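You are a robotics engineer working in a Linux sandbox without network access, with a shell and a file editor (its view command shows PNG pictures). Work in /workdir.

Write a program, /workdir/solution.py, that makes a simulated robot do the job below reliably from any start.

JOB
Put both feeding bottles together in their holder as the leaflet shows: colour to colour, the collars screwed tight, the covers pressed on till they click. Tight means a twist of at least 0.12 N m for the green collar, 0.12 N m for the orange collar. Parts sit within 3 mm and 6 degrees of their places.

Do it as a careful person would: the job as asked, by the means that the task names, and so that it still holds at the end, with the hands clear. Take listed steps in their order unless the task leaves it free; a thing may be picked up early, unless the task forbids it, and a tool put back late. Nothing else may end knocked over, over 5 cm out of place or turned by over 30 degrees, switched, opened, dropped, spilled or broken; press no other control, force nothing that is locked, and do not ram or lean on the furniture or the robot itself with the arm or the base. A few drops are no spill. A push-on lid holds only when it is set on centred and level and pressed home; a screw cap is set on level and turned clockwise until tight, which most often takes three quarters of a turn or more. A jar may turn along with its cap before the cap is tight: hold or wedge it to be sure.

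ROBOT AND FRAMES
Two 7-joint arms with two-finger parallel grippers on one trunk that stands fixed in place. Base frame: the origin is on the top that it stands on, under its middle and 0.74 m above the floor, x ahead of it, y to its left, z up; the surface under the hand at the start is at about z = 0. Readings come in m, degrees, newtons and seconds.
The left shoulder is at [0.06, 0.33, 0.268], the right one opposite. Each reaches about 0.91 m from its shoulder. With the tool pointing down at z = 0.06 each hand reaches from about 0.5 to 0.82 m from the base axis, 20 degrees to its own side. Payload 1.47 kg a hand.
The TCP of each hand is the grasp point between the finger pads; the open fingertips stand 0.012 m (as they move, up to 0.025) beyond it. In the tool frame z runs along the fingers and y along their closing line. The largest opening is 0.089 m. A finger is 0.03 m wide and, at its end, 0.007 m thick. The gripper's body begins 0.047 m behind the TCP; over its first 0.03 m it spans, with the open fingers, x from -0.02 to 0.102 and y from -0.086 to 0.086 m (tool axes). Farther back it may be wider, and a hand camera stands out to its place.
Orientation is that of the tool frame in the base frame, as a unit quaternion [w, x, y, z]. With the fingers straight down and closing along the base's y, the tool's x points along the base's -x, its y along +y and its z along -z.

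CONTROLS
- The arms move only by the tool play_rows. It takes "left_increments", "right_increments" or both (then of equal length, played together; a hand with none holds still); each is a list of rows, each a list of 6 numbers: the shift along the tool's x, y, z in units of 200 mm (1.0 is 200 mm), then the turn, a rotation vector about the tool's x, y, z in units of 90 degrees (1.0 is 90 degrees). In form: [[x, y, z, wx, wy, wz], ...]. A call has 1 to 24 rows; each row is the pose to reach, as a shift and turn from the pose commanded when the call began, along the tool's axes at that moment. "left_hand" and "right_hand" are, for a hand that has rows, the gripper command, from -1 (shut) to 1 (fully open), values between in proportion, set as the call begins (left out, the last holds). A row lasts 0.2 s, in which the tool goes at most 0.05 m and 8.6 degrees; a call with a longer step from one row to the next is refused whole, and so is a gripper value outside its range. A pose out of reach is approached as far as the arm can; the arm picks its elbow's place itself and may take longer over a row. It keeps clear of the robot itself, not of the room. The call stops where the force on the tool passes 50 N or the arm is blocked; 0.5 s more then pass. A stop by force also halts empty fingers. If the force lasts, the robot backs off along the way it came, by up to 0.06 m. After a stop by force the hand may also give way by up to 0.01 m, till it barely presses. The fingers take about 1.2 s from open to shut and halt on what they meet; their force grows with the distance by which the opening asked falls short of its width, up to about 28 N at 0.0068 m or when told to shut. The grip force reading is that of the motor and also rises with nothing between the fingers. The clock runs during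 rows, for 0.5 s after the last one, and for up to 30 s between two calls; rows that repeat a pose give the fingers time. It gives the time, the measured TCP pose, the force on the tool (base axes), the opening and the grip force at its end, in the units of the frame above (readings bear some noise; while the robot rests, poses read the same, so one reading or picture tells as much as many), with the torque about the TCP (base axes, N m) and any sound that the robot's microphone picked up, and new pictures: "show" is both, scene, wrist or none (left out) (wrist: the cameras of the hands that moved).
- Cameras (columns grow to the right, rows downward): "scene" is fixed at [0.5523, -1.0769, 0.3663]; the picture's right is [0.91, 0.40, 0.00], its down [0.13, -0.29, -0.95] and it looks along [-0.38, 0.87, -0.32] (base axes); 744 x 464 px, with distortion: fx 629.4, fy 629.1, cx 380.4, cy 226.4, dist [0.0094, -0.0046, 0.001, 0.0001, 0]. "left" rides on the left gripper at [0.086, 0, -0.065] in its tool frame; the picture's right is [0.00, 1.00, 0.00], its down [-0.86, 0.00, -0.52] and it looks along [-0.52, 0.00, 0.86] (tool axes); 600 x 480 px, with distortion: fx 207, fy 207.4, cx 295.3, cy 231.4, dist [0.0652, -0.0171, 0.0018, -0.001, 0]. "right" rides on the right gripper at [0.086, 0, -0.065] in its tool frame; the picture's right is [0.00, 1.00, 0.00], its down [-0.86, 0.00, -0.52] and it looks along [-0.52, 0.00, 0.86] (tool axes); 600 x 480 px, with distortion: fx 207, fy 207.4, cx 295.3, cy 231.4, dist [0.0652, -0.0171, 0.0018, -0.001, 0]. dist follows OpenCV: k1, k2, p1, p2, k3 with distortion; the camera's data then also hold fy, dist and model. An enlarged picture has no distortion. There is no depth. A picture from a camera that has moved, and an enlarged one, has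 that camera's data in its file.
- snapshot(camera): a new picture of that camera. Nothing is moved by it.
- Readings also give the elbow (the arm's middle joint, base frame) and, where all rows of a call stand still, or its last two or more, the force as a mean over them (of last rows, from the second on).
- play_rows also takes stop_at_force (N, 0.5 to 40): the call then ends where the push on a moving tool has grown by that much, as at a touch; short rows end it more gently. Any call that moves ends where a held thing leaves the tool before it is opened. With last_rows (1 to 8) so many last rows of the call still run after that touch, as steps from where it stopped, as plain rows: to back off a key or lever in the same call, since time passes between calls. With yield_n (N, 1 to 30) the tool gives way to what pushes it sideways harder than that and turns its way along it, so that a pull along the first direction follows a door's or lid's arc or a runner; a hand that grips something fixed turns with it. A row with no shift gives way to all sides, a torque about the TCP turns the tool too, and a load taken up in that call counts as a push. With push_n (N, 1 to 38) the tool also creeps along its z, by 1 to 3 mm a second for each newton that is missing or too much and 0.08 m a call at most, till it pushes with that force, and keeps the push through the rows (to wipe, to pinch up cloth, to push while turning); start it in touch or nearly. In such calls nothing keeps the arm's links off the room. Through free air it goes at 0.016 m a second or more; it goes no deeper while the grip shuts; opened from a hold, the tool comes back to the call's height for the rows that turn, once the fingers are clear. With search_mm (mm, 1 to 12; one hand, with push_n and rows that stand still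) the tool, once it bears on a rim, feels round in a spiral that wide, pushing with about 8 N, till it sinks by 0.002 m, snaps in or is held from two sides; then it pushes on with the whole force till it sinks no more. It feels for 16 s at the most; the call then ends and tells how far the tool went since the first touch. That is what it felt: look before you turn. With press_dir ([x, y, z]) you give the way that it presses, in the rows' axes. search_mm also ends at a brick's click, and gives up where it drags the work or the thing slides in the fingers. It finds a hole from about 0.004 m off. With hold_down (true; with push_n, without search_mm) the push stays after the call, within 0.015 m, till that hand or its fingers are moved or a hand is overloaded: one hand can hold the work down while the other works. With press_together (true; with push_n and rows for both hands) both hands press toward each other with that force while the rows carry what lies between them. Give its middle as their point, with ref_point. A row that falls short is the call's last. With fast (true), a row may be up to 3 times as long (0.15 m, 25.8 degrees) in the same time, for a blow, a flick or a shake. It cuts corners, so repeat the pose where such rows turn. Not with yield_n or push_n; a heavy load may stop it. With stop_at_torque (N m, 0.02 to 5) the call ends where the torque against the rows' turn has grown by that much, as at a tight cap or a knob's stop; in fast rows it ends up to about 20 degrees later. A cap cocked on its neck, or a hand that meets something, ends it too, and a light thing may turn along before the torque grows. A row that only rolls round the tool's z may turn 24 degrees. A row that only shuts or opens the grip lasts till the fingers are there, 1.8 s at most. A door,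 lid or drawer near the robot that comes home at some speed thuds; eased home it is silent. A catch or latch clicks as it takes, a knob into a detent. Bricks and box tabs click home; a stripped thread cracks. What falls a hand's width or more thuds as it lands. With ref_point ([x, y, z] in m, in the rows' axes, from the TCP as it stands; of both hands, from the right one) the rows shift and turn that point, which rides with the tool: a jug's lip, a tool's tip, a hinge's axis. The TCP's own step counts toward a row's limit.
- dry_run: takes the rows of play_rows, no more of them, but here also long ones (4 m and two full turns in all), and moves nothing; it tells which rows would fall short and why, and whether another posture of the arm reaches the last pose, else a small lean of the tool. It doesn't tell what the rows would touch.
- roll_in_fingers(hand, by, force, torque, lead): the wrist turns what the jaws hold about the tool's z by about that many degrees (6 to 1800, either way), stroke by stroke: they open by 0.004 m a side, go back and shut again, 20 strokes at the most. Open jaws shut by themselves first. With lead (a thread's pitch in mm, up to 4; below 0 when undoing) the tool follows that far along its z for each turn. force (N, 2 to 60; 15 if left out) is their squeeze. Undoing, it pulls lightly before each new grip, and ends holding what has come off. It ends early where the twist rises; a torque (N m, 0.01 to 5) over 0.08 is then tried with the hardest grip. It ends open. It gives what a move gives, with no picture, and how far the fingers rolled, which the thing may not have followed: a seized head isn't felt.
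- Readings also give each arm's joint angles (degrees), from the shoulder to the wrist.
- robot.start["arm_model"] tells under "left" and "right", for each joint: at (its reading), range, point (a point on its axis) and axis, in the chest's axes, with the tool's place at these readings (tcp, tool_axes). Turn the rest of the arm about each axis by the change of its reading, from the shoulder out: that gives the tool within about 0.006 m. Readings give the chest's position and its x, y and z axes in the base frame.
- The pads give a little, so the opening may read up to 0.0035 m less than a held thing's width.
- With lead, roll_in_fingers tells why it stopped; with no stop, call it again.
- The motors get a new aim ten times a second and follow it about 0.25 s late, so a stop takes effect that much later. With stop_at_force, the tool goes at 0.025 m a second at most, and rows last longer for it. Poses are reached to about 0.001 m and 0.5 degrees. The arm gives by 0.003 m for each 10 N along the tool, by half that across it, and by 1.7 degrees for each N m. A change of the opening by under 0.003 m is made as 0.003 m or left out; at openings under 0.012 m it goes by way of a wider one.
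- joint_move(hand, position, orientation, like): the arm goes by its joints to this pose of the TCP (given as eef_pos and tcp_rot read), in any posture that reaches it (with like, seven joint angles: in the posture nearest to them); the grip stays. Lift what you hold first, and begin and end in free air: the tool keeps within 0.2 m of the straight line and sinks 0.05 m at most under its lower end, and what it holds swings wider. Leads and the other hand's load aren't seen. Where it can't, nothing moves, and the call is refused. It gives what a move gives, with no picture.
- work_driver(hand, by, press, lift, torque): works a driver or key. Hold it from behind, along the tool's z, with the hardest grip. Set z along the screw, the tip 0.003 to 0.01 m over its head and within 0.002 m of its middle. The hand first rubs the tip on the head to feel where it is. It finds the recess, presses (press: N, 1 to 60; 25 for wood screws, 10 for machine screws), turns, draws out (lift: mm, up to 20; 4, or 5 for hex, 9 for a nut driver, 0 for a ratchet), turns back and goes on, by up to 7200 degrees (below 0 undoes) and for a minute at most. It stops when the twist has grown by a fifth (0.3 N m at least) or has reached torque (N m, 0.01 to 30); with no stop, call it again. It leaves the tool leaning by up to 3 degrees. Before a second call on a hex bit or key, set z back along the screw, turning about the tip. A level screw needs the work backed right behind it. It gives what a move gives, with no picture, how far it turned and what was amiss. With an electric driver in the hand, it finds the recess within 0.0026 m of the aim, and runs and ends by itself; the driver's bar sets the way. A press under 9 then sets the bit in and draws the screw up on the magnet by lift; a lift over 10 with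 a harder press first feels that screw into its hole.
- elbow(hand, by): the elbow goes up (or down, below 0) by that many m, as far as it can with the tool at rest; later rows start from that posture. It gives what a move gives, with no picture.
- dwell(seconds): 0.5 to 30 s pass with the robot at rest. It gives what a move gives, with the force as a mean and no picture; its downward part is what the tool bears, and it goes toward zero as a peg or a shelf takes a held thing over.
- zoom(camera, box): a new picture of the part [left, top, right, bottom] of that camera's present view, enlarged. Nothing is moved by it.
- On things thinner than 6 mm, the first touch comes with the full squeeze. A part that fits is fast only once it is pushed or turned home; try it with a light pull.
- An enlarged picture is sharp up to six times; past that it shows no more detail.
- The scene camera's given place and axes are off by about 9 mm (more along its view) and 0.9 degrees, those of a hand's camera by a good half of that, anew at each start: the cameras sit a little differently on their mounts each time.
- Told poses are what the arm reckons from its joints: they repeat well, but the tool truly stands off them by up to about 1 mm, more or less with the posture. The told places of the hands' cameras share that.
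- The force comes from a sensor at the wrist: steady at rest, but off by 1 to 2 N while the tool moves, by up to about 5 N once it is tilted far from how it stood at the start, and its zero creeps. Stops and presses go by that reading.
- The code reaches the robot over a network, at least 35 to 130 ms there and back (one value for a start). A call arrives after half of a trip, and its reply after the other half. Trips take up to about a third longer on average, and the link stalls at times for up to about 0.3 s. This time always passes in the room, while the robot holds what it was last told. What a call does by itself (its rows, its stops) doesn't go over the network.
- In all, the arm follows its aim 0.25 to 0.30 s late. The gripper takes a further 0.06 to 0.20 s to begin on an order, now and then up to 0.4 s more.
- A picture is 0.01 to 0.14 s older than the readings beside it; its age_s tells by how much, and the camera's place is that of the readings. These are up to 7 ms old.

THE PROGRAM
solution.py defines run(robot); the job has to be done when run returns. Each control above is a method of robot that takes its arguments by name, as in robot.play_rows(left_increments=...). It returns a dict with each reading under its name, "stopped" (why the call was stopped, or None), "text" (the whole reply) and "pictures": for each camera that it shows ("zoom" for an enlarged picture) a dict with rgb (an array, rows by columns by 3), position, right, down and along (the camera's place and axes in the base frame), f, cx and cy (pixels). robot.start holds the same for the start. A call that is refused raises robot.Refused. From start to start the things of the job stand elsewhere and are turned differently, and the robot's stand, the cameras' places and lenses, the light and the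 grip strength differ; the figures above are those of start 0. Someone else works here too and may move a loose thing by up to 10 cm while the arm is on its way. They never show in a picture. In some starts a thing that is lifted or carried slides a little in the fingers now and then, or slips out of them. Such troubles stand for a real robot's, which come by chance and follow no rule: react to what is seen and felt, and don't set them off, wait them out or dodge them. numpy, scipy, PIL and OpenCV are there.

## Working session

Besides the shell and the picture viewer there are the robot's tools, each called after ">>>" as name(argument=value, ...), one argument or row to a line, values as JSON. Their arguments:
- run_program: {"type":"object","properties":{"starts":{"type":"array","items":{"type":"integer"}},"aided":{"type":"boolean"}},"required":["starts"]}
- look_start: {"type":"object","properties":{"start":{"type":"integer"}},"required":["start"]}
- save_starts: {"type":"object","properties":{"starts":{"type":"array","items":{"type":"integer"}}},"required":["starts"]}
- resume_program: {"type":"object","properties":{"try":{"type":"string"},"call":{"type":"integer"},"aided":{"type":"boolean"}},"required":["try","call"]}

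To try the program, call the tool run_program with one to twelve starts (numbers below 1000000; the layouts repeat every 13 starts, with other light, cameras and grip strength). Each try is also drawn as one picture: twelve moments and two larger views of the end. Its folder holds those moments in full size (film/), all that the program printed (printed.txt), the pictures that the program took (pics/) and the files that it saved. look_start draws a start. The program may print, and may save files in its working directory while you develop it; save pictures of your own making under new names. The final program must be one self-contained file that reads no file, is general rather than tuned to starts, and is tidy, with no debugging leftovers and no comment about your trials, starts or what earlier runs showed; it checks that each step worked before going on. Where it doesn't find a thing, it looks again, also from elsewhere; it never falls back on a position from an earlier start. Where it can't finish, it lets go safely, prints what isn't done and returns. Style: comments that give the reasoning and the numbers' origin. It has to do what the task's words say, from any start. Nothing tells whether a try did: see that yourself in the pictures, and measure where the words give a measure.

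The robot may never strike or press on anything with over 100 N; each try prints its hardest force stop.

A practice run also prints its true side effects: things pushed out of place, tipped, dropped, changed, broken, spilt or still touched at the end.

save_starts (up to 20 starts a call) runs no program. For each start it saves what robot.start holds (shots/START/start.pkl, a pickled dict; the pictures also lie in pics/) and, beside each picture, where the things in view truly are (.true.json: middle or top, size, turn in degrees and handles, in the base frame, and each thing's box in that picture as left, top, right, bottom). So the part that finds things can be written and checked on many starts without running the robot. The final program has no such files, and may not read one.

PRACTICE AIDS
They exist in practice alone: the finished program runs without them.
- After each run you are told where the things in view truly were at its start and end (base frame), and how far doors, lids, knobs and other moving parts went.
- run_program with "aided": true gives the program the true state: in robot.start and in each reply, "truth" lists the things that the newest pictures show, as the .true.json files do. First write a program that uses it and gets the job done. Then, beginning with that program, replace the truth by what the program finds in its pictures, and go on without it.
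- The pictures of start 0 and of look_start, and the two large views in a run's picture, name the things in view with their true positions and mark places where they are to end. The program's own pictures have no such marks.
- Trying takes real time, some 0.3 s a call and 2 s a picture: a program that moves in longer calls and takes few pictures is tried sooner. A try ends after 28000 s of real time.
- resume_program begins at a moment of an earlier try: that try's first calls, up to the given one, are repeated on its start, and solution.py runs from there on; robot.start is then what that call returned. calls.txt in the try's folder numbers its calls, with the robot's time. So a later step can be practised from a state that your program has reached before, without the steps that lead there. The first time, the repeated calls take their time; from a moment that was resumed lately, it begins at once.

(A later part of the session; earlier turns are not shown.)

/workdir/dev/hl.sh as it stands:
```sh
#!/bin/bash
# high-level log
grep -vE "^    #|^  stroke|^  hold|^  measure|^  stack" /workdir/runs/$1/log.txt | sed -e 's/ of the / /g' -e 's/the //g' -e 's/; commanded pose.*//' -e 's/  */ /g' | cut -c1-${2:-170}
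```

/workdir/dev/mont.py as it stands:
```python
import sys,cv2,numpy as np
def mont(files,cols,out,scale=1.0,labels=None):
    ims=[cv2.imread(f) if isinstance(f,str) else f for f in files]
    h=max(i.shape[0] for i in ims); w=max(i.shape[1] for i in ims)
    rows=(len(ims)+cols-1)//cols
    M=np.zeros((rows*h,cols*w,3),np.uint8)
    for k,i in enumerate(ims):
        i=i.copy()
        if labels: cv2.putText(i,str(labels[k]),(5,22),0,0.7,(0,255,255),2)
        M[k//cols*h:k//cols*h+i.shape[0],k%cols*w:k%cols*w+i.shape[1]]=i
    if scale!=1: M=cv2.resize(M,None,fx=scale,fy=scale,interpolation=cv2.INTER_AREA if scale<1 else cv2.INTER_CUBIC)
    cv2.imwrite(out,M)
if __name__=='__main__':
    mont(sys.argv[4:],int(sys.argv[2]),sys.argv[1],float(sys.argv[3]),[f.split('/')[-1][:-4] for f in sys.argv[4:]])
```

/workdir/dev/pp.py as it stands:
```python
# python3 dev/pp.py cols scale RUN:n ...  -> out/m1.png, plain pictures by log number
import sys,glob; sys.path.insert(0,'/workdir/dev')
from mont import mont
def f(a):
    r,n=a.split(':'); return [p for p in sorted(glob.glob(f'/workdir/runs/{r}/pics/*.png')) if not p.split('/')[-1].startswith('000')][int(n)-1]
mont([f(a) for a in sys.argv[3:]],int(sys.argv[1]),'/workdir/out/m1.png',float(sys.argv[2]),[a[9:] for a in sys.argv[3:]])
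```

>>> run_program(
  starts=[65,67,68,69,70,71,72,73,74],
  aided=true,
)

```text
start 65: the program ran to its end; ended at 554 s after 426 calls; force stops 0; side effects: none; picture: runs/029_start65/film.png
truly, at the start (base frame, m): bottle holder middle [0.266, -0.317, 0.017], turned -27.0 degrees; green feeding bottle middle [0.233, -0.082, 0.056], turned -72.0 degrees; vent tube middle [0.302, -0.166, 0.059], turned -39.0 degrees; teat middle [0.156, -0.161, 0.021], turned -49.0 degrees; orange feeding bottle middle [0.495, -0.337, 0.056], turned -49.0 degrees; vent tube middle [0.356, -0.21, 0.059], turned -39.0 degrees; teat middle [0.44, -0.376, 0.021], turned -68.0 degrees; green teat cover middle [0.087, -0.198, 0.023], turned 70.0 degrees; orange collar middle [0.32, -0.584, 0.011], turned 56.0 degrees; orange teat cover middle [0.473, -0.543, 0.023], turned 48.0 degrees; feeding bottle leaflet middle [0.416, -0.012, 0.133], turned -38.0 degrees; drying stand middle [0.329, -0.188, 0.022], turned -39.0 degrees
truly, at the end (base frame, m): bottle holder middle [0.268, -0.317, 0.017], turned -28.0 degrees; green feeding bottle middle [0.22, -0.29, 0.064], turned -121.0 degrees; vent tube middle [0.22, -0.29, 0.083], turned -68.0 degrees; orange feeding bottle middle [0.317, -0.342, 0.064], turned -68.0 degrees; vent tube middle [0.317, -0.342, 0.083], turned -82.0 degrees; teat middle [0.317, -0.342, 0.144], turned -78.0 degrees; green collar middle [0.22, -0.29, 0.121], turned 59.0 degrees; green teat cover middle [0.22, -0.29, 0.149], turned 29.0 degrees; orange collar middle [0.317, -0.342, 0.121], turned 170.0 degrees; orange teat cover middle [0.317, -0.342, 0.149], turned 72.0 degrees; feeding bottle leaflet middle [0.416,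 -0.012, 0.133], turned -38.0 degrees
Both bottles are put together.
calls 426 pics 113 cpu 70s 364MB twists [0.3, 0.3] troubles: ['part slipped out fingers']

start 67: the program ran to its end; ended at 678 s after 476 calls; force stops 0; side effects: none; picture: runs/029_start67/film.png
truly, at the start (base frame, m): bottle holder middle [0.258, -0.348, 0.017], turned -66.0 degrees; green feeding bottle middle [0.164, -0.096, 0.056], turned -63.0 degrees; vent tube middle [0.35, -0.165, 0.059], turned -71.0 degrees; teat middle [0.058, -0.212, 0.021], turned -17.0 degrees; orange feeding bottle middle [0.451, -0.284, 0.056], turned -60.0 degrees; vent tube middle [0.372, -0.231, 0.059], turned -71.0 degrees; teat middle [0.388, -0.451, 0.021], turned -78.0 degrees; green teat cover middle [0.209, 0.01, 0.023], turned 16.0 degrees; orange collar middle [0.4, -0.542, 0.011], turned 17.0 degrees; orange teat cover middle [0.522, -0.476, 0.023], turned 74.0 degrees; feeding bottle leaflet middle [0.461, -0.027, 0.133], turned -46.0 degrees; drying stand middle [0.361, -0.198, 0.022], turned -71.0 degrees
truly, at the end (base frame, m): bottle holder middle [0.257, -0.352, 0.017], turned -69.0 degrees; green feeding bottle middle [0.238, -0.301, 0.064], turned -109.0 degrees; vent tube middle [0.238, -0.3, 0.083], turned -46.0 degrees; orange feeding bottle middle [0.277, -0.403, 0.064], turned 14.0 degrees; vent tube middle [0.276, -0.404, 0.083], turned -127.0 degrees; teat middle [0.276, -0.404, 0.144], turned -96.0 degrees; green collar middle [0.238, -0.301, 0.121], turned 96.0 degrees; green teat cover middle [0.238, -0.301, 0.149], turned -55.0 degrees; orange collar middle [0.277, -0.403, 0.121], turned -71.0 degrees; orange teat cover middle [0.277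, -0.403, 0.149], turned 74.0 degrees
Both bottles are put together.
calls 476 pics 127 cpu 98s 361MB twists [0.13, 0.3, 0.13, 0.3] troubles: ['part slipped out fingers']

start 68: the program ran to its end; ended at 780 s after 586 calls; force stops 0; side effects: none; picture: runs/029_start68/film.png
truly, at the start (base frame, m): bottle holder middle [0.221, -0.289, 0.017], turned -42.0 degrees; green feeding bottle middle [0.283, -0.13, 0.056], turned -53.0 degrees; vent tube middle [0.338, -0.194, 0.059], turned -56.0 degrees; teat middle [0.141, -0.13, 0.021], turned -14.0 degrees; orange feeding bottle middle [0.463, -0.355, 0.056], turned -83.0 degrees; vent tube middle [0.377, -0.252, 0.059], turned -56.0 degrees; teat middle [0.292, -0.52, 0.021], turned -25.0 degrees; green teat cover middle [0.163, -0.049, 0.023], turned 46.0 degrees; orange collar middle [0.387, -0.59, 0.011], turned 32.0 degrees; orange teat cover middle [0.477, -0.511, 0.023], turned 69.0 degrees; feeding bottle leaflet middle [0.54, -0.14, 0.133], turned -51.0 degrees; drying stand middle [0.358, -0.223, 0.022], turned -56.0 degrees
truly, at the end (base frame, m): bottle holder middle [0.222, -0.289, 0.017], turned -42.0 degrees; green feeding bottle middle [0.182, -0.251, 0.064], turned -136.0 degrees; vent tube middle [0.182, -0.251, 0.083], turned -24.0 degrees; orange feeding bottle middle [0.263, -0.326, 0.064], turned -124.0 degrees; vent tube middle [0.264, -0.325, 0.083], turned -116.0 degrees; teat middle [0.264, -0.325, 0.144], turned -114.0 degrees; green collar middle [0.182, -0.251, 0.121], turned 112.0 degrees; green teat cover middle [0.182, -0.251, 0.149], turned 17.0 degrees; orange collar middle [0.263, -0.326, 0.121], turned -149.0 degrees; orange teat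 cover middle [0.263, -0.326, 0.149], turned 94.0 degrees; feeding bottle leaflet middle [0.611, -0.277, 0.133], turned -53.0 degrees; drying stand middle [0.357, -0.223, 0.022], turned -56.0 degrees
Both bottles are put together.
calls 586 pics 144 cpu 112s 364MB twists [0.3, 0.3] troubles: ['arm did not arrive (out reach)', 'arm did not arrive (out reach)', 'part slipped out fingers', 'part slipped out fingers', 'part slipped out fingers']

start 69: the program ran to its end; ended at 581 s after 738 calls; force stops 0; side effects: none; picture: runs/029_start69/film.png
truly, at the start (base frame, m): bottle holder middle [0.251, -0.285, 0.017], turned -53.0 degrees; green feeding bottle middle [0.192, -0.081, 0.056], turned -45.0 degrees; vent tube middle [0.322, -0.195, 0.059], turned -45.0 degrees; teat middle [0.159, -0.15, 0.021], turned -18.0 degrees; orange feeding bottle middle [0.404, -0.364, 0.056], turned -47.0 degrees; vent tube middle [0.371, -0.244, 0.059], turned -45.0 degrees; teat middle [0.26, -0.461, 0.021], turned -79.0 degrees; green collar middle [0.012, -0.091, 0.011], turned 44.0 degrees; green teat cover middle [0.113, -0.015, 0.023], turned 34.0 degrees; orange collar middle [0.4, -0.517, 0.011], turned 15.0 degrees; orange teat cover middle [0.445, -0.428, 0.023], turned 61.0 degrees; feeding bottle leaflet middle [0.444, -0.08, 0.133], turned -50.0 degrees; drying stand middle [0.346, -0.219, 0.022], turned -45.0 degrees
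truly, at the end (base frame, m): bottle holder middle [0.251, -0.285, 0.017], turned -53.0 degrees; green feeding bottle middle [0.218, -0.24, 0.064], turned -109.0 degrees; vent tube middle [0.217, -0.24, 0.083], turned 139.0 degrees; teat middle [0.218, -0.24, 0.144], turned -82.0 degrees; orange feeding bottle middle [0.285, -0.328, 0.064], turned -77.0 degrees; vent tube middle [0.285, -0.328, 0.083], turned -93.0 degrees; teat middle [0.285, -0.328, 0.144], turned -83.0 degrees; green collar middle [0.218, -0.24, 0.121], turned 164.0 degrees; green teat cover middle [0.218, -0.24, 0.149], turned -18.0 degrees; orange collar middle [0.285, -0.328, 0.121], turned 176.0 degrees; orange teat cover middle [0.285, -0.328, 0.149], turned 46.0 degrees; drying stand middle [0.346, -0.219, 0.022], turned -45.0 degrees
Both bottles are put together.
calls 738 pics 116 cpu 57s 362MB twists [0.13, 0.3, 0.14, 0.3] troubles: ['no way to take green collar', 'no way to take green collar', 'fingers met something at green cover']

start 70: the program ran to its end; ended at 815 s after 525 calls; force stops 0; side effects: none; picture: runs/029_start70/film.png
truly, at the start (base frame, m): bottle holder middle [0.248, -0.306, 0.017], turned -65.0 degrees; green feeding bottle middle [0.251, -0.084, 0.056], turned -33.0 degrees; vent tube middle [0.33, -0.141, 0.059], turned -50.0 degrees; teat middle [0.083, -0.212, 0.021], turned -45.0 degrees; orange feeding bottle middle [0.447, -0.278, 0.056], turned -53.0 degrees; vent tube middle [0.375, -0.195, 0.059], turned -50.0 degrees; teat middle [0.34, -0.504, 0.021], turned -45.0 degrees; green teat cover middle [0.141, -0.051, 0.023], turned 18.0 degrees; orange collar middle [0.447, -0.424, 0.011], turned 44.0 degrees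; orange teat cover middle [0.519, -0.502, 0.023], turned 57.0 degrees; feeding bottle leaflet middle [0.429, -0.022, 0.133], turned -45.0 degrees; drying stand middle [0.353, -0.168, 0.022], turned -50.0 degrees
truly, at the end (base frame, m): bottle holder middle [0.248, -0.31, 0.017], turned -64.0 degrees; green feeding bottle middle [0.224, -0.26, 0.064], turned -42.0 degrees; vent tube middle [0.224, -0.261, 0.083], turned -109.0 degrees; teat middle [0.225, -0.26, 0.144], turned -142.0 degrees; orange feeding bottle middle [0.272, -0.36, 0.064], turned -82.0 degrees; vent tube middle [0.272, -0.361, 0.083], turned -86.0 degrees; teat middle [0.272, -0.361, 0.144], turned 118.0 degrees; green collar middle [0.224, -0.26, 0.121], turned 26.0 degrees; green teat cover middle [0.141, -0.051, 0.023], turned 18.0 degrees; orange collar middle [0.447, -0.424, 0.011], turned 44.0 degrees; orange teat cover middle [0.519, -0.502, 0.023], turned 57.0 degrees; drying stand middle [0.352, -0.168, 0.022], turned -50.0 degrees; feeding bottle leaflet middle [0.429, -0.022, 0.133], turned -45.0 degrees
EXC Stop('clock')
calls 525 pics 135 cpu 156s 362MB twists [0.3] troubles: ['no way to take fallen green bottle', 'no way to take fallen green bottle', 'part slipped out fingers', 'part slipped out fingers', 'fingers missed teat orange bottle', 'fingers missed teat orange bottle']

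start 71: the program ran to its end; ended at 819 s after 697 calls; force stops 0; side effects: wj teat orange is still touched; picture: runs/029_start71/film.png
truly, at the start (base frame, m): bottle holder middle [0.15, -0.243, 0.017], turned -52.0 degrees; green feeding bottle middle [0.135, -0.046, 0.056], turned -56.0 degrees; vent tube middle [0.189, -0.123, 0.059], turned -50.0 degrees; teat middle [0.006, -0.138, 0.021], turned -61.0 degrees; orange feeding bottle middle [0.359, -0.226, 0.056], turned -78.0 degrees; vent tube middle [0.234, -0.177, 0.059], turned -50.0 degrees; teat middle [0.184, -0.427, 0.021], turned -70.0 degrees; green collar middle [-0.033, -0.205, 0.011], turned 26.0 degrees; green teat cover middle [0.109, 0.041, 0.023], turned 21.0 degrees; orange collar middle [0.373, -0.471, 0.011], turned 81.0 degrees; orange teat cover middle [0.413, -0.387, 0.023], turned 41.0 degrees; feeding bottle leaflet middle [0.384, 0.027, 0.133], turned -36.0 degrees; drying stand middle [0.211, -0.15, 0.022], turned -50.0 degrees
truly, at the end (base frame, m): bottle holder middle [0.15, -0.243, 0.017], turned -52.0 degrees; green feeding bottle middle [0.116, -0.2, 0.064], turned 127.0 degrees; vent tube middle [0.116, -0.199, 0.083], turned -79.0 degrees; teat middle [0.116, -0.199, 0.144], turned -67.0 degrees; orange feeding bottle middle [0.27, -0.449, 0.025], turned 174.0 degrees; vent tube middle [0.279, -0.391, 0.015], turned 169.0 degrees; teat middle [-0.069, -0.177, 0.212], turned 84.0 degrees; green collar middle [0.342, -0.226, 0.011], turned -85.0 degrees; green teat cover middle [0.107, 0.044, 0.023], turned 20.0 degrees; orange collar middle [0.373, -0.471, 0.011], turned 81.0 degrees; orange teat cover middle [0.413, -0.387, 0.023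], turned 41.0 degrees; drying stand middle [0.211, -0.151, 0.022], turned -51.0 degrees; feeding bottle leaflet middle [0.384, 0.027, 0.133], turned -36.0 degrees
EXC Stop('clock')
calls 697 pics 145 cpu 188s 364MB twists [] troubles: ['no free spot for green collar', 'no free spot for green collar', 'teat green bottle is not where it was', 'teat green bottle is not where it was', 'part slipped out fingers', 'vent tube green bottle is not where it was']

start 72: the program ran to its end; ended at 590 s after 401 calls; force stops 0; side effects: none; picture: runs/029_start72/film.png
truly, at the start (base frame, m): bottle holder middle [0.217, -0.294, 0.017], turned -34.0 degrees; green feeding bottle middle [0.19, -0.08, 0.056], turned -60.0 degrees; vent tube middle [0.324, -0.225, 0.059], turned -32.0 degrees; teat middle [0.11, -0.152, 0.021], turned -20.0 degrees; orange feeding bottle middle [0.399, -0.371, 0.056], turned -65.0 degrees; vent tube middle [0.384, -0.262, 0.059], turned -32.0 degrees; teat middle [0.37, -0.442, 0.021], turned -56.0 degrees; green collar middle [0.034, -0.118, 0.011], turned 45.0 degrees; green teat cover middle [0.127, -0.009, 0.023], turned 21.0 degrees; orange collar middle [0.337, -0.563, 0.011], turned 63.0 degrees; orange teat cover middle [0.489, -0.555, 0.023], turned 18.0 degrees; feeding bottle leaflet middle [0.537, -0.149, 0.133], turned -56.0 degrees; drying stand middle [0.354, -0.244, 0.022], turned -32.0 degrees
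truly, at the end (base frame, m): bottle holder middle [0.217, -0.294, 0.017], turned -34.0 degrees; green feeding bottle middle [0.19, -0.08, 0.056], turned -60.0 degrees; vent tube middle [0.324, -0.225, 0.059], turned -32.0 degrees; teat middle [0.11, -0.152, 0.021], turned -20.0 degrees; orange feeding bottle middle [0.399, -0.371, 0.056], turned -65.0 degrees; vent tube middle [0.384, -0.262, 0.059], turned -32.0 degrees; teat middle [0.37, -0.442, 0.021], turned -56.0 degrees; green collar middle [0.034, -0.118, 0.011], turned 45.0 degrees; green teat cover middle [0.127, -0.009, 0.023], turned 21.0 degrees; orange collar middle [0.273, -0.492, 0.011], turned 65.0 degrees; orange teat cover middle [0.489, -0.555, 0.023], turned 18.0 degrees; drying stand middle [0.354, -0.244, 0.022], turned -32.0 degrees; feeding bottle leaflet middle [0.537, -0.149, 0.133], turned -56.0 degrees
EXC Stop('troubles')
calls 401 pics 103 cpu 279s 364MB twists [] troubles: ['green bottle is not where it was', 'green bottle is not where it was', 'green bottle is not where it was', 'green bottle is not where it was', 'green bottle is not where it was', 'green bottle is not where it was', 'green bottle is not where it was', 'green bottle is not where it was']

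start 73: the program ran to its end; ended at 819 s after 622 calls; force stops 0; side effects: wj collar orange on the floor; picture: runs/029_start73/film.png
truly, at the start (base frame, m): bottle holder middle [0.271, -0.319, 0.017], turned -42.0 degrees; green feeding bottle middle [0.24, -0.064, 0.056], turned -25.0 degrees; vent tube middle [0.285, -0.153, 0.059], turned -47.0 degrees; teat middle [0.138, -0.167, 0.021], turned -81.0 degrees; orange feeding bottle middle [0.461, -0.387, 0.056], turned -60.0 degrees; vent tube middle [0.332, -0.204, 0.059], turned -47.0 degrees; teat middle [0.216, -0.473, 0.021], turned -28.0 degrees; green collar middle [0.028, -0.152, 0.011], turned 60.0 degrees; green teat cover middle [0.191, 0.021, 0.023], turned 72.0 degrees; orange collar middle [0.258, -0.534, 0.011], turned 50.0 degrees; orange teat cover middle [0.42, -0.555, 0.023], turned 38.0 degrees; feeding bottle leaflet middle [0.555, -0.156, 0.133], turned -39.0 degrees; drying stand middle [0.309, -0.178, 0.022], turned -47.0 degrees
truly, at the end (base frame, m): bottle holder middle [0.27, -0.318, 0.017], turned -43.0 degrees; green feeding bottle middle [0.23, -0.28, 0.064], turned 141.0 degrees; vent tube middle [0.231, -0.28, 0.083], turned -57.0 degrees; teat middle [0.23, -0.28, 0.144], turned -127.0 degrees; orange feeding bottle middle [0.31, -0.355, 0.064], turned -59.0 degrees; vent tube middle [0.311, -0.355, 0.083], turned -153.0 degrees; teat middle [0.311, -0.355, 0.144], turned -19.0 degrees; green collar middle [0.23, -0.28, 0.121], turned 116.0 degrees; green teat cover middle [0.19, 0.025, 0.023], turned 71.0 degrees; orange teat cover middle [0.42, -0.555, 0.023], turned 38.0 degrees; drying stand middle [0.309, -0.178, 0.022], turned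 -47.0 degrees; feeding bottle leaflet middle [0.555, -0.156, 0.133], turned -39.0 degrees
EXC Stop('troubles')
calls 622 pics 177 cpu 154s 363MB twists [0.12, 0.3] troubles: ['orange collar is nowhere to be seen', 'orange collar is nowhere to be seen', 'orange collar is nowhere to be seen', 'orange collar is nowhere to be seen', 'orange collar is nowhere to be seen', 'orange collar is nowhere to be seen', 'orange collar is nowhere to be seen', '(most recent call last):\n  File "solution.py", lin']

start 74: the program ran to its end; ended at 759 s after 653 calls; force stops 0; side effects: none; picture: runs/029_start74/film.png
truly, at the start (base frame, m): bottle holder middle [0.221, -0.303, 0.017], turned -44.0 degrees; green feeding bottle middle [0.131, -0.085, 0.056], turned -52.0 degrees; vent tube middle [0.251, -0.194, 0.059], turned -45.0 degrees; teat middle [0.105, -0.198, 0.021], turned -56.0 degrees; orange feeding bottle middle [0.388, -0.354, 0.056], turned -68.0 degrees; vent tube middle [0.301, -0.244, 0.059], turned -45.0 degrees; teat middle [0.184, -0.399, 0.021], turned -12.0 degrees; green collar middle [-0.088, -0.279, 0.011], turned 44.0 degrees; green teat cover middle [0.019, -0.157, 0.023], turned 47.0 degrees; orange collar middle [0.334, -0.607, 0.011], turned 37.0 degrees; orange teat cover middle [0.312, -0.452, 0.023], turned 76.0 degrees; feeding bottle leaflet middle [0.408, -0.127, 0.133], turned -47.0 degrees; drying stand middle [0.276, -0.219, 0.022], turned -45.0 degrees
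truly, at the end (base frame, m): bottle holder middle [0.221, -0.303, 0.017], turned -45.0 degrees; green feeding bottle middle [0.182, -0.264, 0.064], turned -169.0 degrees; vent tube middle [0.181, -0.264, 0.083], turned -22.0 degrees; teat middle [0.182, -0.264, 0.144], turned -125.0 degrees; orange feeding bottle middle [0.261, -0.341, 0.064], turned -107.0 degrees; vent tube middle [0.261, -0.341, 0.083], turned -110.0 degrees; teat middle [0.261, -0.341, 0.144], turned 14.0 degrees; green collar middle [0.182, -0.264, 0.121], turned 118.0 degrees; green teat cover middle [0.203, -0.096, 0.023], turned 52.0 degrees; orange collar middle [0.261, -0.341, 0.121], turned -139.0 degrees; orange teat cover middle [0.312, -0.452, 0.023], turned 76.0 degrees; drying stand middle [0.28, -0.215, 0.022], turned -49.0 degrees; feeding bottle leaflet middle [0.408, -0.127, 0.133], turned -47.0 degrees
EXC Stop('troubles')
calls 653 pics 143 cpu 144s 362MB twists [0.3, 0.3] troubles: ['no way to take green cover', 'no way to take green cover', 'no way to take green cover', 'no way to take green cover', 'no way to take green cover', 'no way to take green cover', 'no way to take green cover', 'no way to take green cover']
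```

```bash
cd /workdir; grep -vE "^    #" runs/029_start72/log.txt | cut -c1-330 | sed -n 1,12p;  python3 dev/pp.py 6 0.36 029_start72:6 029_start72:7 029_start72:8 029_start72:9 029_start72:10 029_start72:11
```

```text
look_round  #1
  found ['socg [187, -262]', 'soco [270, -320]', 'botg [188, -75]', 'boto [402, -365]', 'veng [322, -217]', 'veno [387, -257]', 'teag [106, -147]', 'teao [373, -435]', 'colg [30, -113]', 'colo [343, -561]', 'covg [128, -2]', 'covo [489, -547]'] missing []
  found ['socg [162, -264]', 'soco [256, -327]', 'botg [198, -76]', 'veng [318, -235]', 'veno [409, -274]', 'teag [116, -141]', 'teao [377, -447]', 'colg [37, -111]', 'colo [331, -565]', 'covg [144, -1]', 'covo [483, -568]'] missing ['orange bottle']
  camera [ 0.3 -0.5 -0.9] [-0.23, -0.07, 5.21]
pick_standing green bottle #31
  TROUBLE the green bottle is not where it was
  measure green bottle pic12 moved=[-2.4 -2.1] score=0.28 err=[5.4 1.7 0. ] tilt=0
look_round  #72
  found ['socg [162, -264]', 'soco [256, -327]', 'botg [201, -72]', 'boto [397, -374]', 'veng [319, -228]', 'veno [376, -274]', 'teag [110, -148]', 'teao [377, -447]', 'colg [37, -111]', 'colo [280, -490]', 'covg [144, -1]', 'covo [471, -574]'] missing []
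pick_standing green bottle #84
  TROUBLE the green bottle is not where it was
  measure green bottle pic18 moved=[-8.6 -1.6] score=0.26 err=[2.5 6.2 0. ] tilt=0
```

View /workdir/out/m1.png

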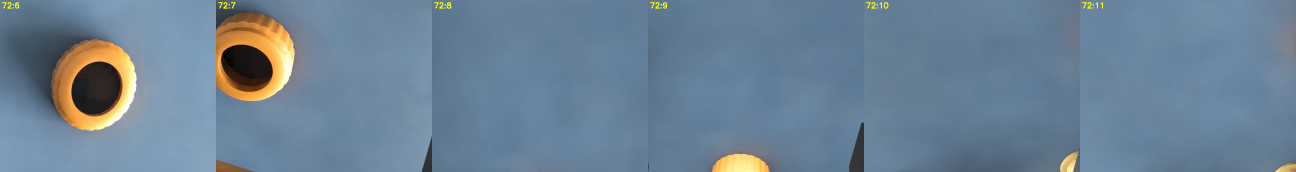

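```bash
cd /workdir && for s in 74 69; do echo == $s; dev/hl.sh 029_start$s 180 | grep -vE "look_round|found" | grep -B7 -A9 -m1 "no way"; done; grep -A12 -m1 "^pick_standing green cover #3" runs/029_start74/log.txt | cut -c1-170 | head -5
```

```text
== 74
screw orange collar #335
pick_standing green cover #361
TESTDROP green cover share 0.28 at [ 57.4 -144.2 162.1]
 TROUBLE TEST drop
search_for green cover #386
 inspect green cover pics[86, 87] at [ 188. -100. 10.] -> mid [203.3 -96.6 23.3] tilt 0 to 101 s=0.60 6s true [203. -96. 23.] tilt 0
pick_standing green cover #392
 TROUBLE no way to take green cover
search_for green cover #418
 inspect green cover pics[93, 94] at [188. -96. 10.] -> mid [203.2 -96.6 23.3] tilt 0 to 138 s=0.60 6s true [203. -96. 23.] tilt 0
pick_standing green cover #424
 TROUBLE no way to take green cover
search_for green cover #444
 inspect green cover pics[100, 101] at [188. -96. 10.] -> mid [203.3 -96.8 22.9] tilt 0 to 169 s=0.57 6s true [203. -96. 23.] tilt 0
pick_standing green cover #450
 TROUBLE no way to take green cover
search_for green cover #476
== 69
pick_standing vent tube orange bottle #140
put vent tube orange bottle #149
pick_standing teat green bottle #158
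put teat green bottle #174
pick_standing teat orange bottle #183
put teat orange bottle #192
pick_standing green collar #201
 TROUBLE no way to take green collar
pick_standing green collar #361
 TROUBLE no way to take green collar
search_for green collar #521
 inspect green collar pics[68] at [ 16. -80. 10.] -> mid [ 10.7 -90.6 11.5] tilt 1 to -66 s=0.68 2s true [ 12. -91. 11.] tilt 0
pick_standing green collar #536
put green collar #551
screw green collar #560
pick_standing orange collar #590
TESTDROP orange collar share 0.73 at [ 302.2 -343.9 212.1]
pick_standing green cover #361
    #364 t=466.8 [14, 0.56] p=[  17.7 -156.2  150. ] tw=0 ln=10.0 F=[1.2, -0.3, -0.1] T=-0.03 w=69.7 g=0.1 e=479  
  measure green cover pic78 moved=[ 1.  -0.1] score=0.63 err=[0.  0.1 0. ] tilt=0
    #366 t=468.4 [4] p=[  19.6 -155.6   80.6] tw=1 ln=10.2 F=[1.4, -0.7, -0.3] T=-0.04 w=69.7 g=0.1 e=514  
    #367 t=471.3 [11, 6] p=[  18.8 -155.8   28.3] tw=-0 ln=9.7 F=[1.5, -0.3, 0.0] T=-0.04 w=69.7 g=0.2 e=548  
```

```bash
cd /workdir && dev/hl.sh 029_start71 170 | grep -vE "look_round|found|TEST drop" | sed -n '4,75p'
```

```text
search_for green bottle #105
 inspect green bottle pics[20, 21] at [100. -64. 10.] -> mid [124.8 -17.8 25.9] tilt 91 to 51 s=0.67 6s true [125. -17. 25.] tilt 91
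pick_fallen green bottle #111
set_down green bottle #116
 inspect green bottle pics[22, 23] at [ 310.6 -405.6 26.9] -> mid [ 313.9 -385.3 25.8] tilt 91 to -102 s=0.66 10s true [ 314. -384. 25.] tilt 91
pick_fallen green bottle #129
set_down green bottle #134
 inspect green bottle pics[24, 25] at [ 304. -419.2 76.2] -> mid [ 303.3 -423.4 56.3] tilt 0 to 136 s=0.67 14s true [ 304. -422. 56.] tilt 0
pick_standing green bottle #145
put green bottle #157
pick_standing orange bottle #166
put orange bottle #178
pick_standing vent tube green bottle #187
put vent tube green bottle #197
pick_standing vent tube orange bottle #206
TESTDROP vent tube orange bottle share 0.29 at [ 229.7 -196.5 229.6]
search_for vent tube orange bottle #232
 inspect vent tube orange bottle pics[52, 53] at [ 232. -180. 90.] -> mid [ 232.6 -179.2 59.1] tilt 1 to 72 s=0.51 5s true [ 233. -178. 59.] tilt 0
pick_standing vent tube orange bottle #238
put vent tube orange bottle #248
pick_standing teat green bottle #257
TESTDROP teat green bottle share 0.48 at [ 71.9 -142.1 192. ]
search_for teat green bottle #282
 inspect teat green bottle pics[68, 69] at [ 68. -128. 10.] -> mid [ 77.4 -122.5 11. ] tilt 109 to 28 s=0.63 4s true [ 78. -122. 10.] tilt 108
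pick_fallen teat green bottle #288
set_down teat green bottle #293
 inspect teat green bottle pics[70, 71] at [ 351.6 -265.2 24.5] -> mid [ 348.2 -259.6 21.4] tilt 0 to -11 s=0.78 4s true [ 349. -259. 21.] tilt 0
pick_standing teat green bottle #305
put teat green bottle #314
pick_standing teat orange bottle #323
put teat orange bottle #332
pick_standing green collar #341
TESTDROP green collar share 0.37 at [ 7.8 -140.6 176.2]
search_for green collar #370
 inspect green collar pics[92, 93] at [ -28. -168. 10.] -> mid [ -12.1 -158. 12.1] tilt 178 to 165 s=0.58 7s true [ -11. -157. 11.] tilt 180
pick_fallen green collar #376
set_down green collar #386
 TROUBLE no free spot for green collar
set_down green collar #437
 TROUBLE no free spot for green collar
set_down green collar #500
 inspect green collar pics[99, 100] at [ 280.1 -314.4 23.9] -> mid [ 281.7 -314.2 24.5] tilt 90 to 94 s=0.56 5s true [ 282. -313. 24.] tilt 90
pick_fallen green collar #512
set_down green collar #517
 inspect green collar pics[101, 102] at [ 274.8 -374.9 17.8] -> mid [ 275. -375.5 10.8] tilt 0 to 150 s=0.70 4s true [ 276. -375. 11.] tilt 0
pick_standing green collar #528
put green collar #537
 TROUBLE teat green bottle is not where it was
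put green collar #553
 TROUBLE teat green bottle is not where it was
set_down green collar #570
search_for teat green bottle #575
 inspect teat green bottle pics[118, 119] at [ 196. -264. 90.] -> mid [ 173.5 -277.4 89. ] tilt 164 to 109 s=0.21 7s true [ 186. -285. 144.] tilt 0
 inspect: nothing at [ 434.7 -436.5 135. ] [120, 121] [([0.116, -0.199, 0.144], 0), ([0.186, -0.285, 0.144], 0)]
 inspect teat green bottle pics[122, 123] at [ 148. -280. 110.] -> mid [ 183. -289.9 108.6] tilt 165 to -128 s=0.53 7s true [ 186. -285. 144.] tilt 0
pick_fallen teat green bottle #595
set_down teat green bottle #600
 inspect teat green bottle pics[124, 125] at [ 277.7 -366.9 14.9] -> mid [ 282.9 -338.8 11.1] tilt 111 to 78 s=0.45 8s true [ 284. -338. 12.] tilt 114
pick_fallen teat green bottle #613
set_down teat green bottle #618
 inspect teat green bottle pics[126, 127] at [ 279.1 -348.1 29.4] -> mid [ 280.5 -332.4 18.4] tilt 88 to 85 s=0.47 8s true [ 281. -331. 16.] tilt 95
pick_fallen teat green bottle #629
set_down teat green bottle #634
 TROUBLE part slipped out fingers
search_for teat green bottle #649
 inspect teat green bottle pics[133, 134] at [ 292. -324. 10.] -> mid [ 292.6 -316. 11.3] tilt 109 to 89 s=0.64 3s true [ 293. -315. 10.] tilt 108
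pick_fallen teat green bottle #655
set_down teat green bottle #660
 inspect teat green bottle pics[135, 136] at [ 278.4 -283.4 22.9] -> mid [ 282.8 -282.9 21.4] tilt 0 to 37 s=0.77 4s true [ 283. -282. 21.] tilt 0
pick_standing teat green bottle #672
put teat green bottle #681
 TROUBLE vent tube green bottle is not where it was
```

```bash
cd /workdir; wc -l src/*.py dev/debug.py; cat dev/build.sh
```

```text
   151 src/a_geometry.py
   207 src/b_vision.py
   212 src/c_search.py
   198 src/d_arm.py
   163 src/e_room.py
   331 src/f_look.py
   324 src/g_handle.py
   106 src/h_fasten.py
   115 src/i_run.py
   144 dev/debug.py
  1951 total
#!/bin/bash
cd /workdir; cat src/[a-z]_*.py > solution.py
if [ "$1" != final ]; then cat dev/debug.py >> solution.py; [ -n "$2" ] && cat $2 >> solution.py; [ -n "$1" ] && echo "DEV.update($1)" >> solution.py; fi
python3 -c "exec(open('solution.py').read())" && wc -l solution.py
```

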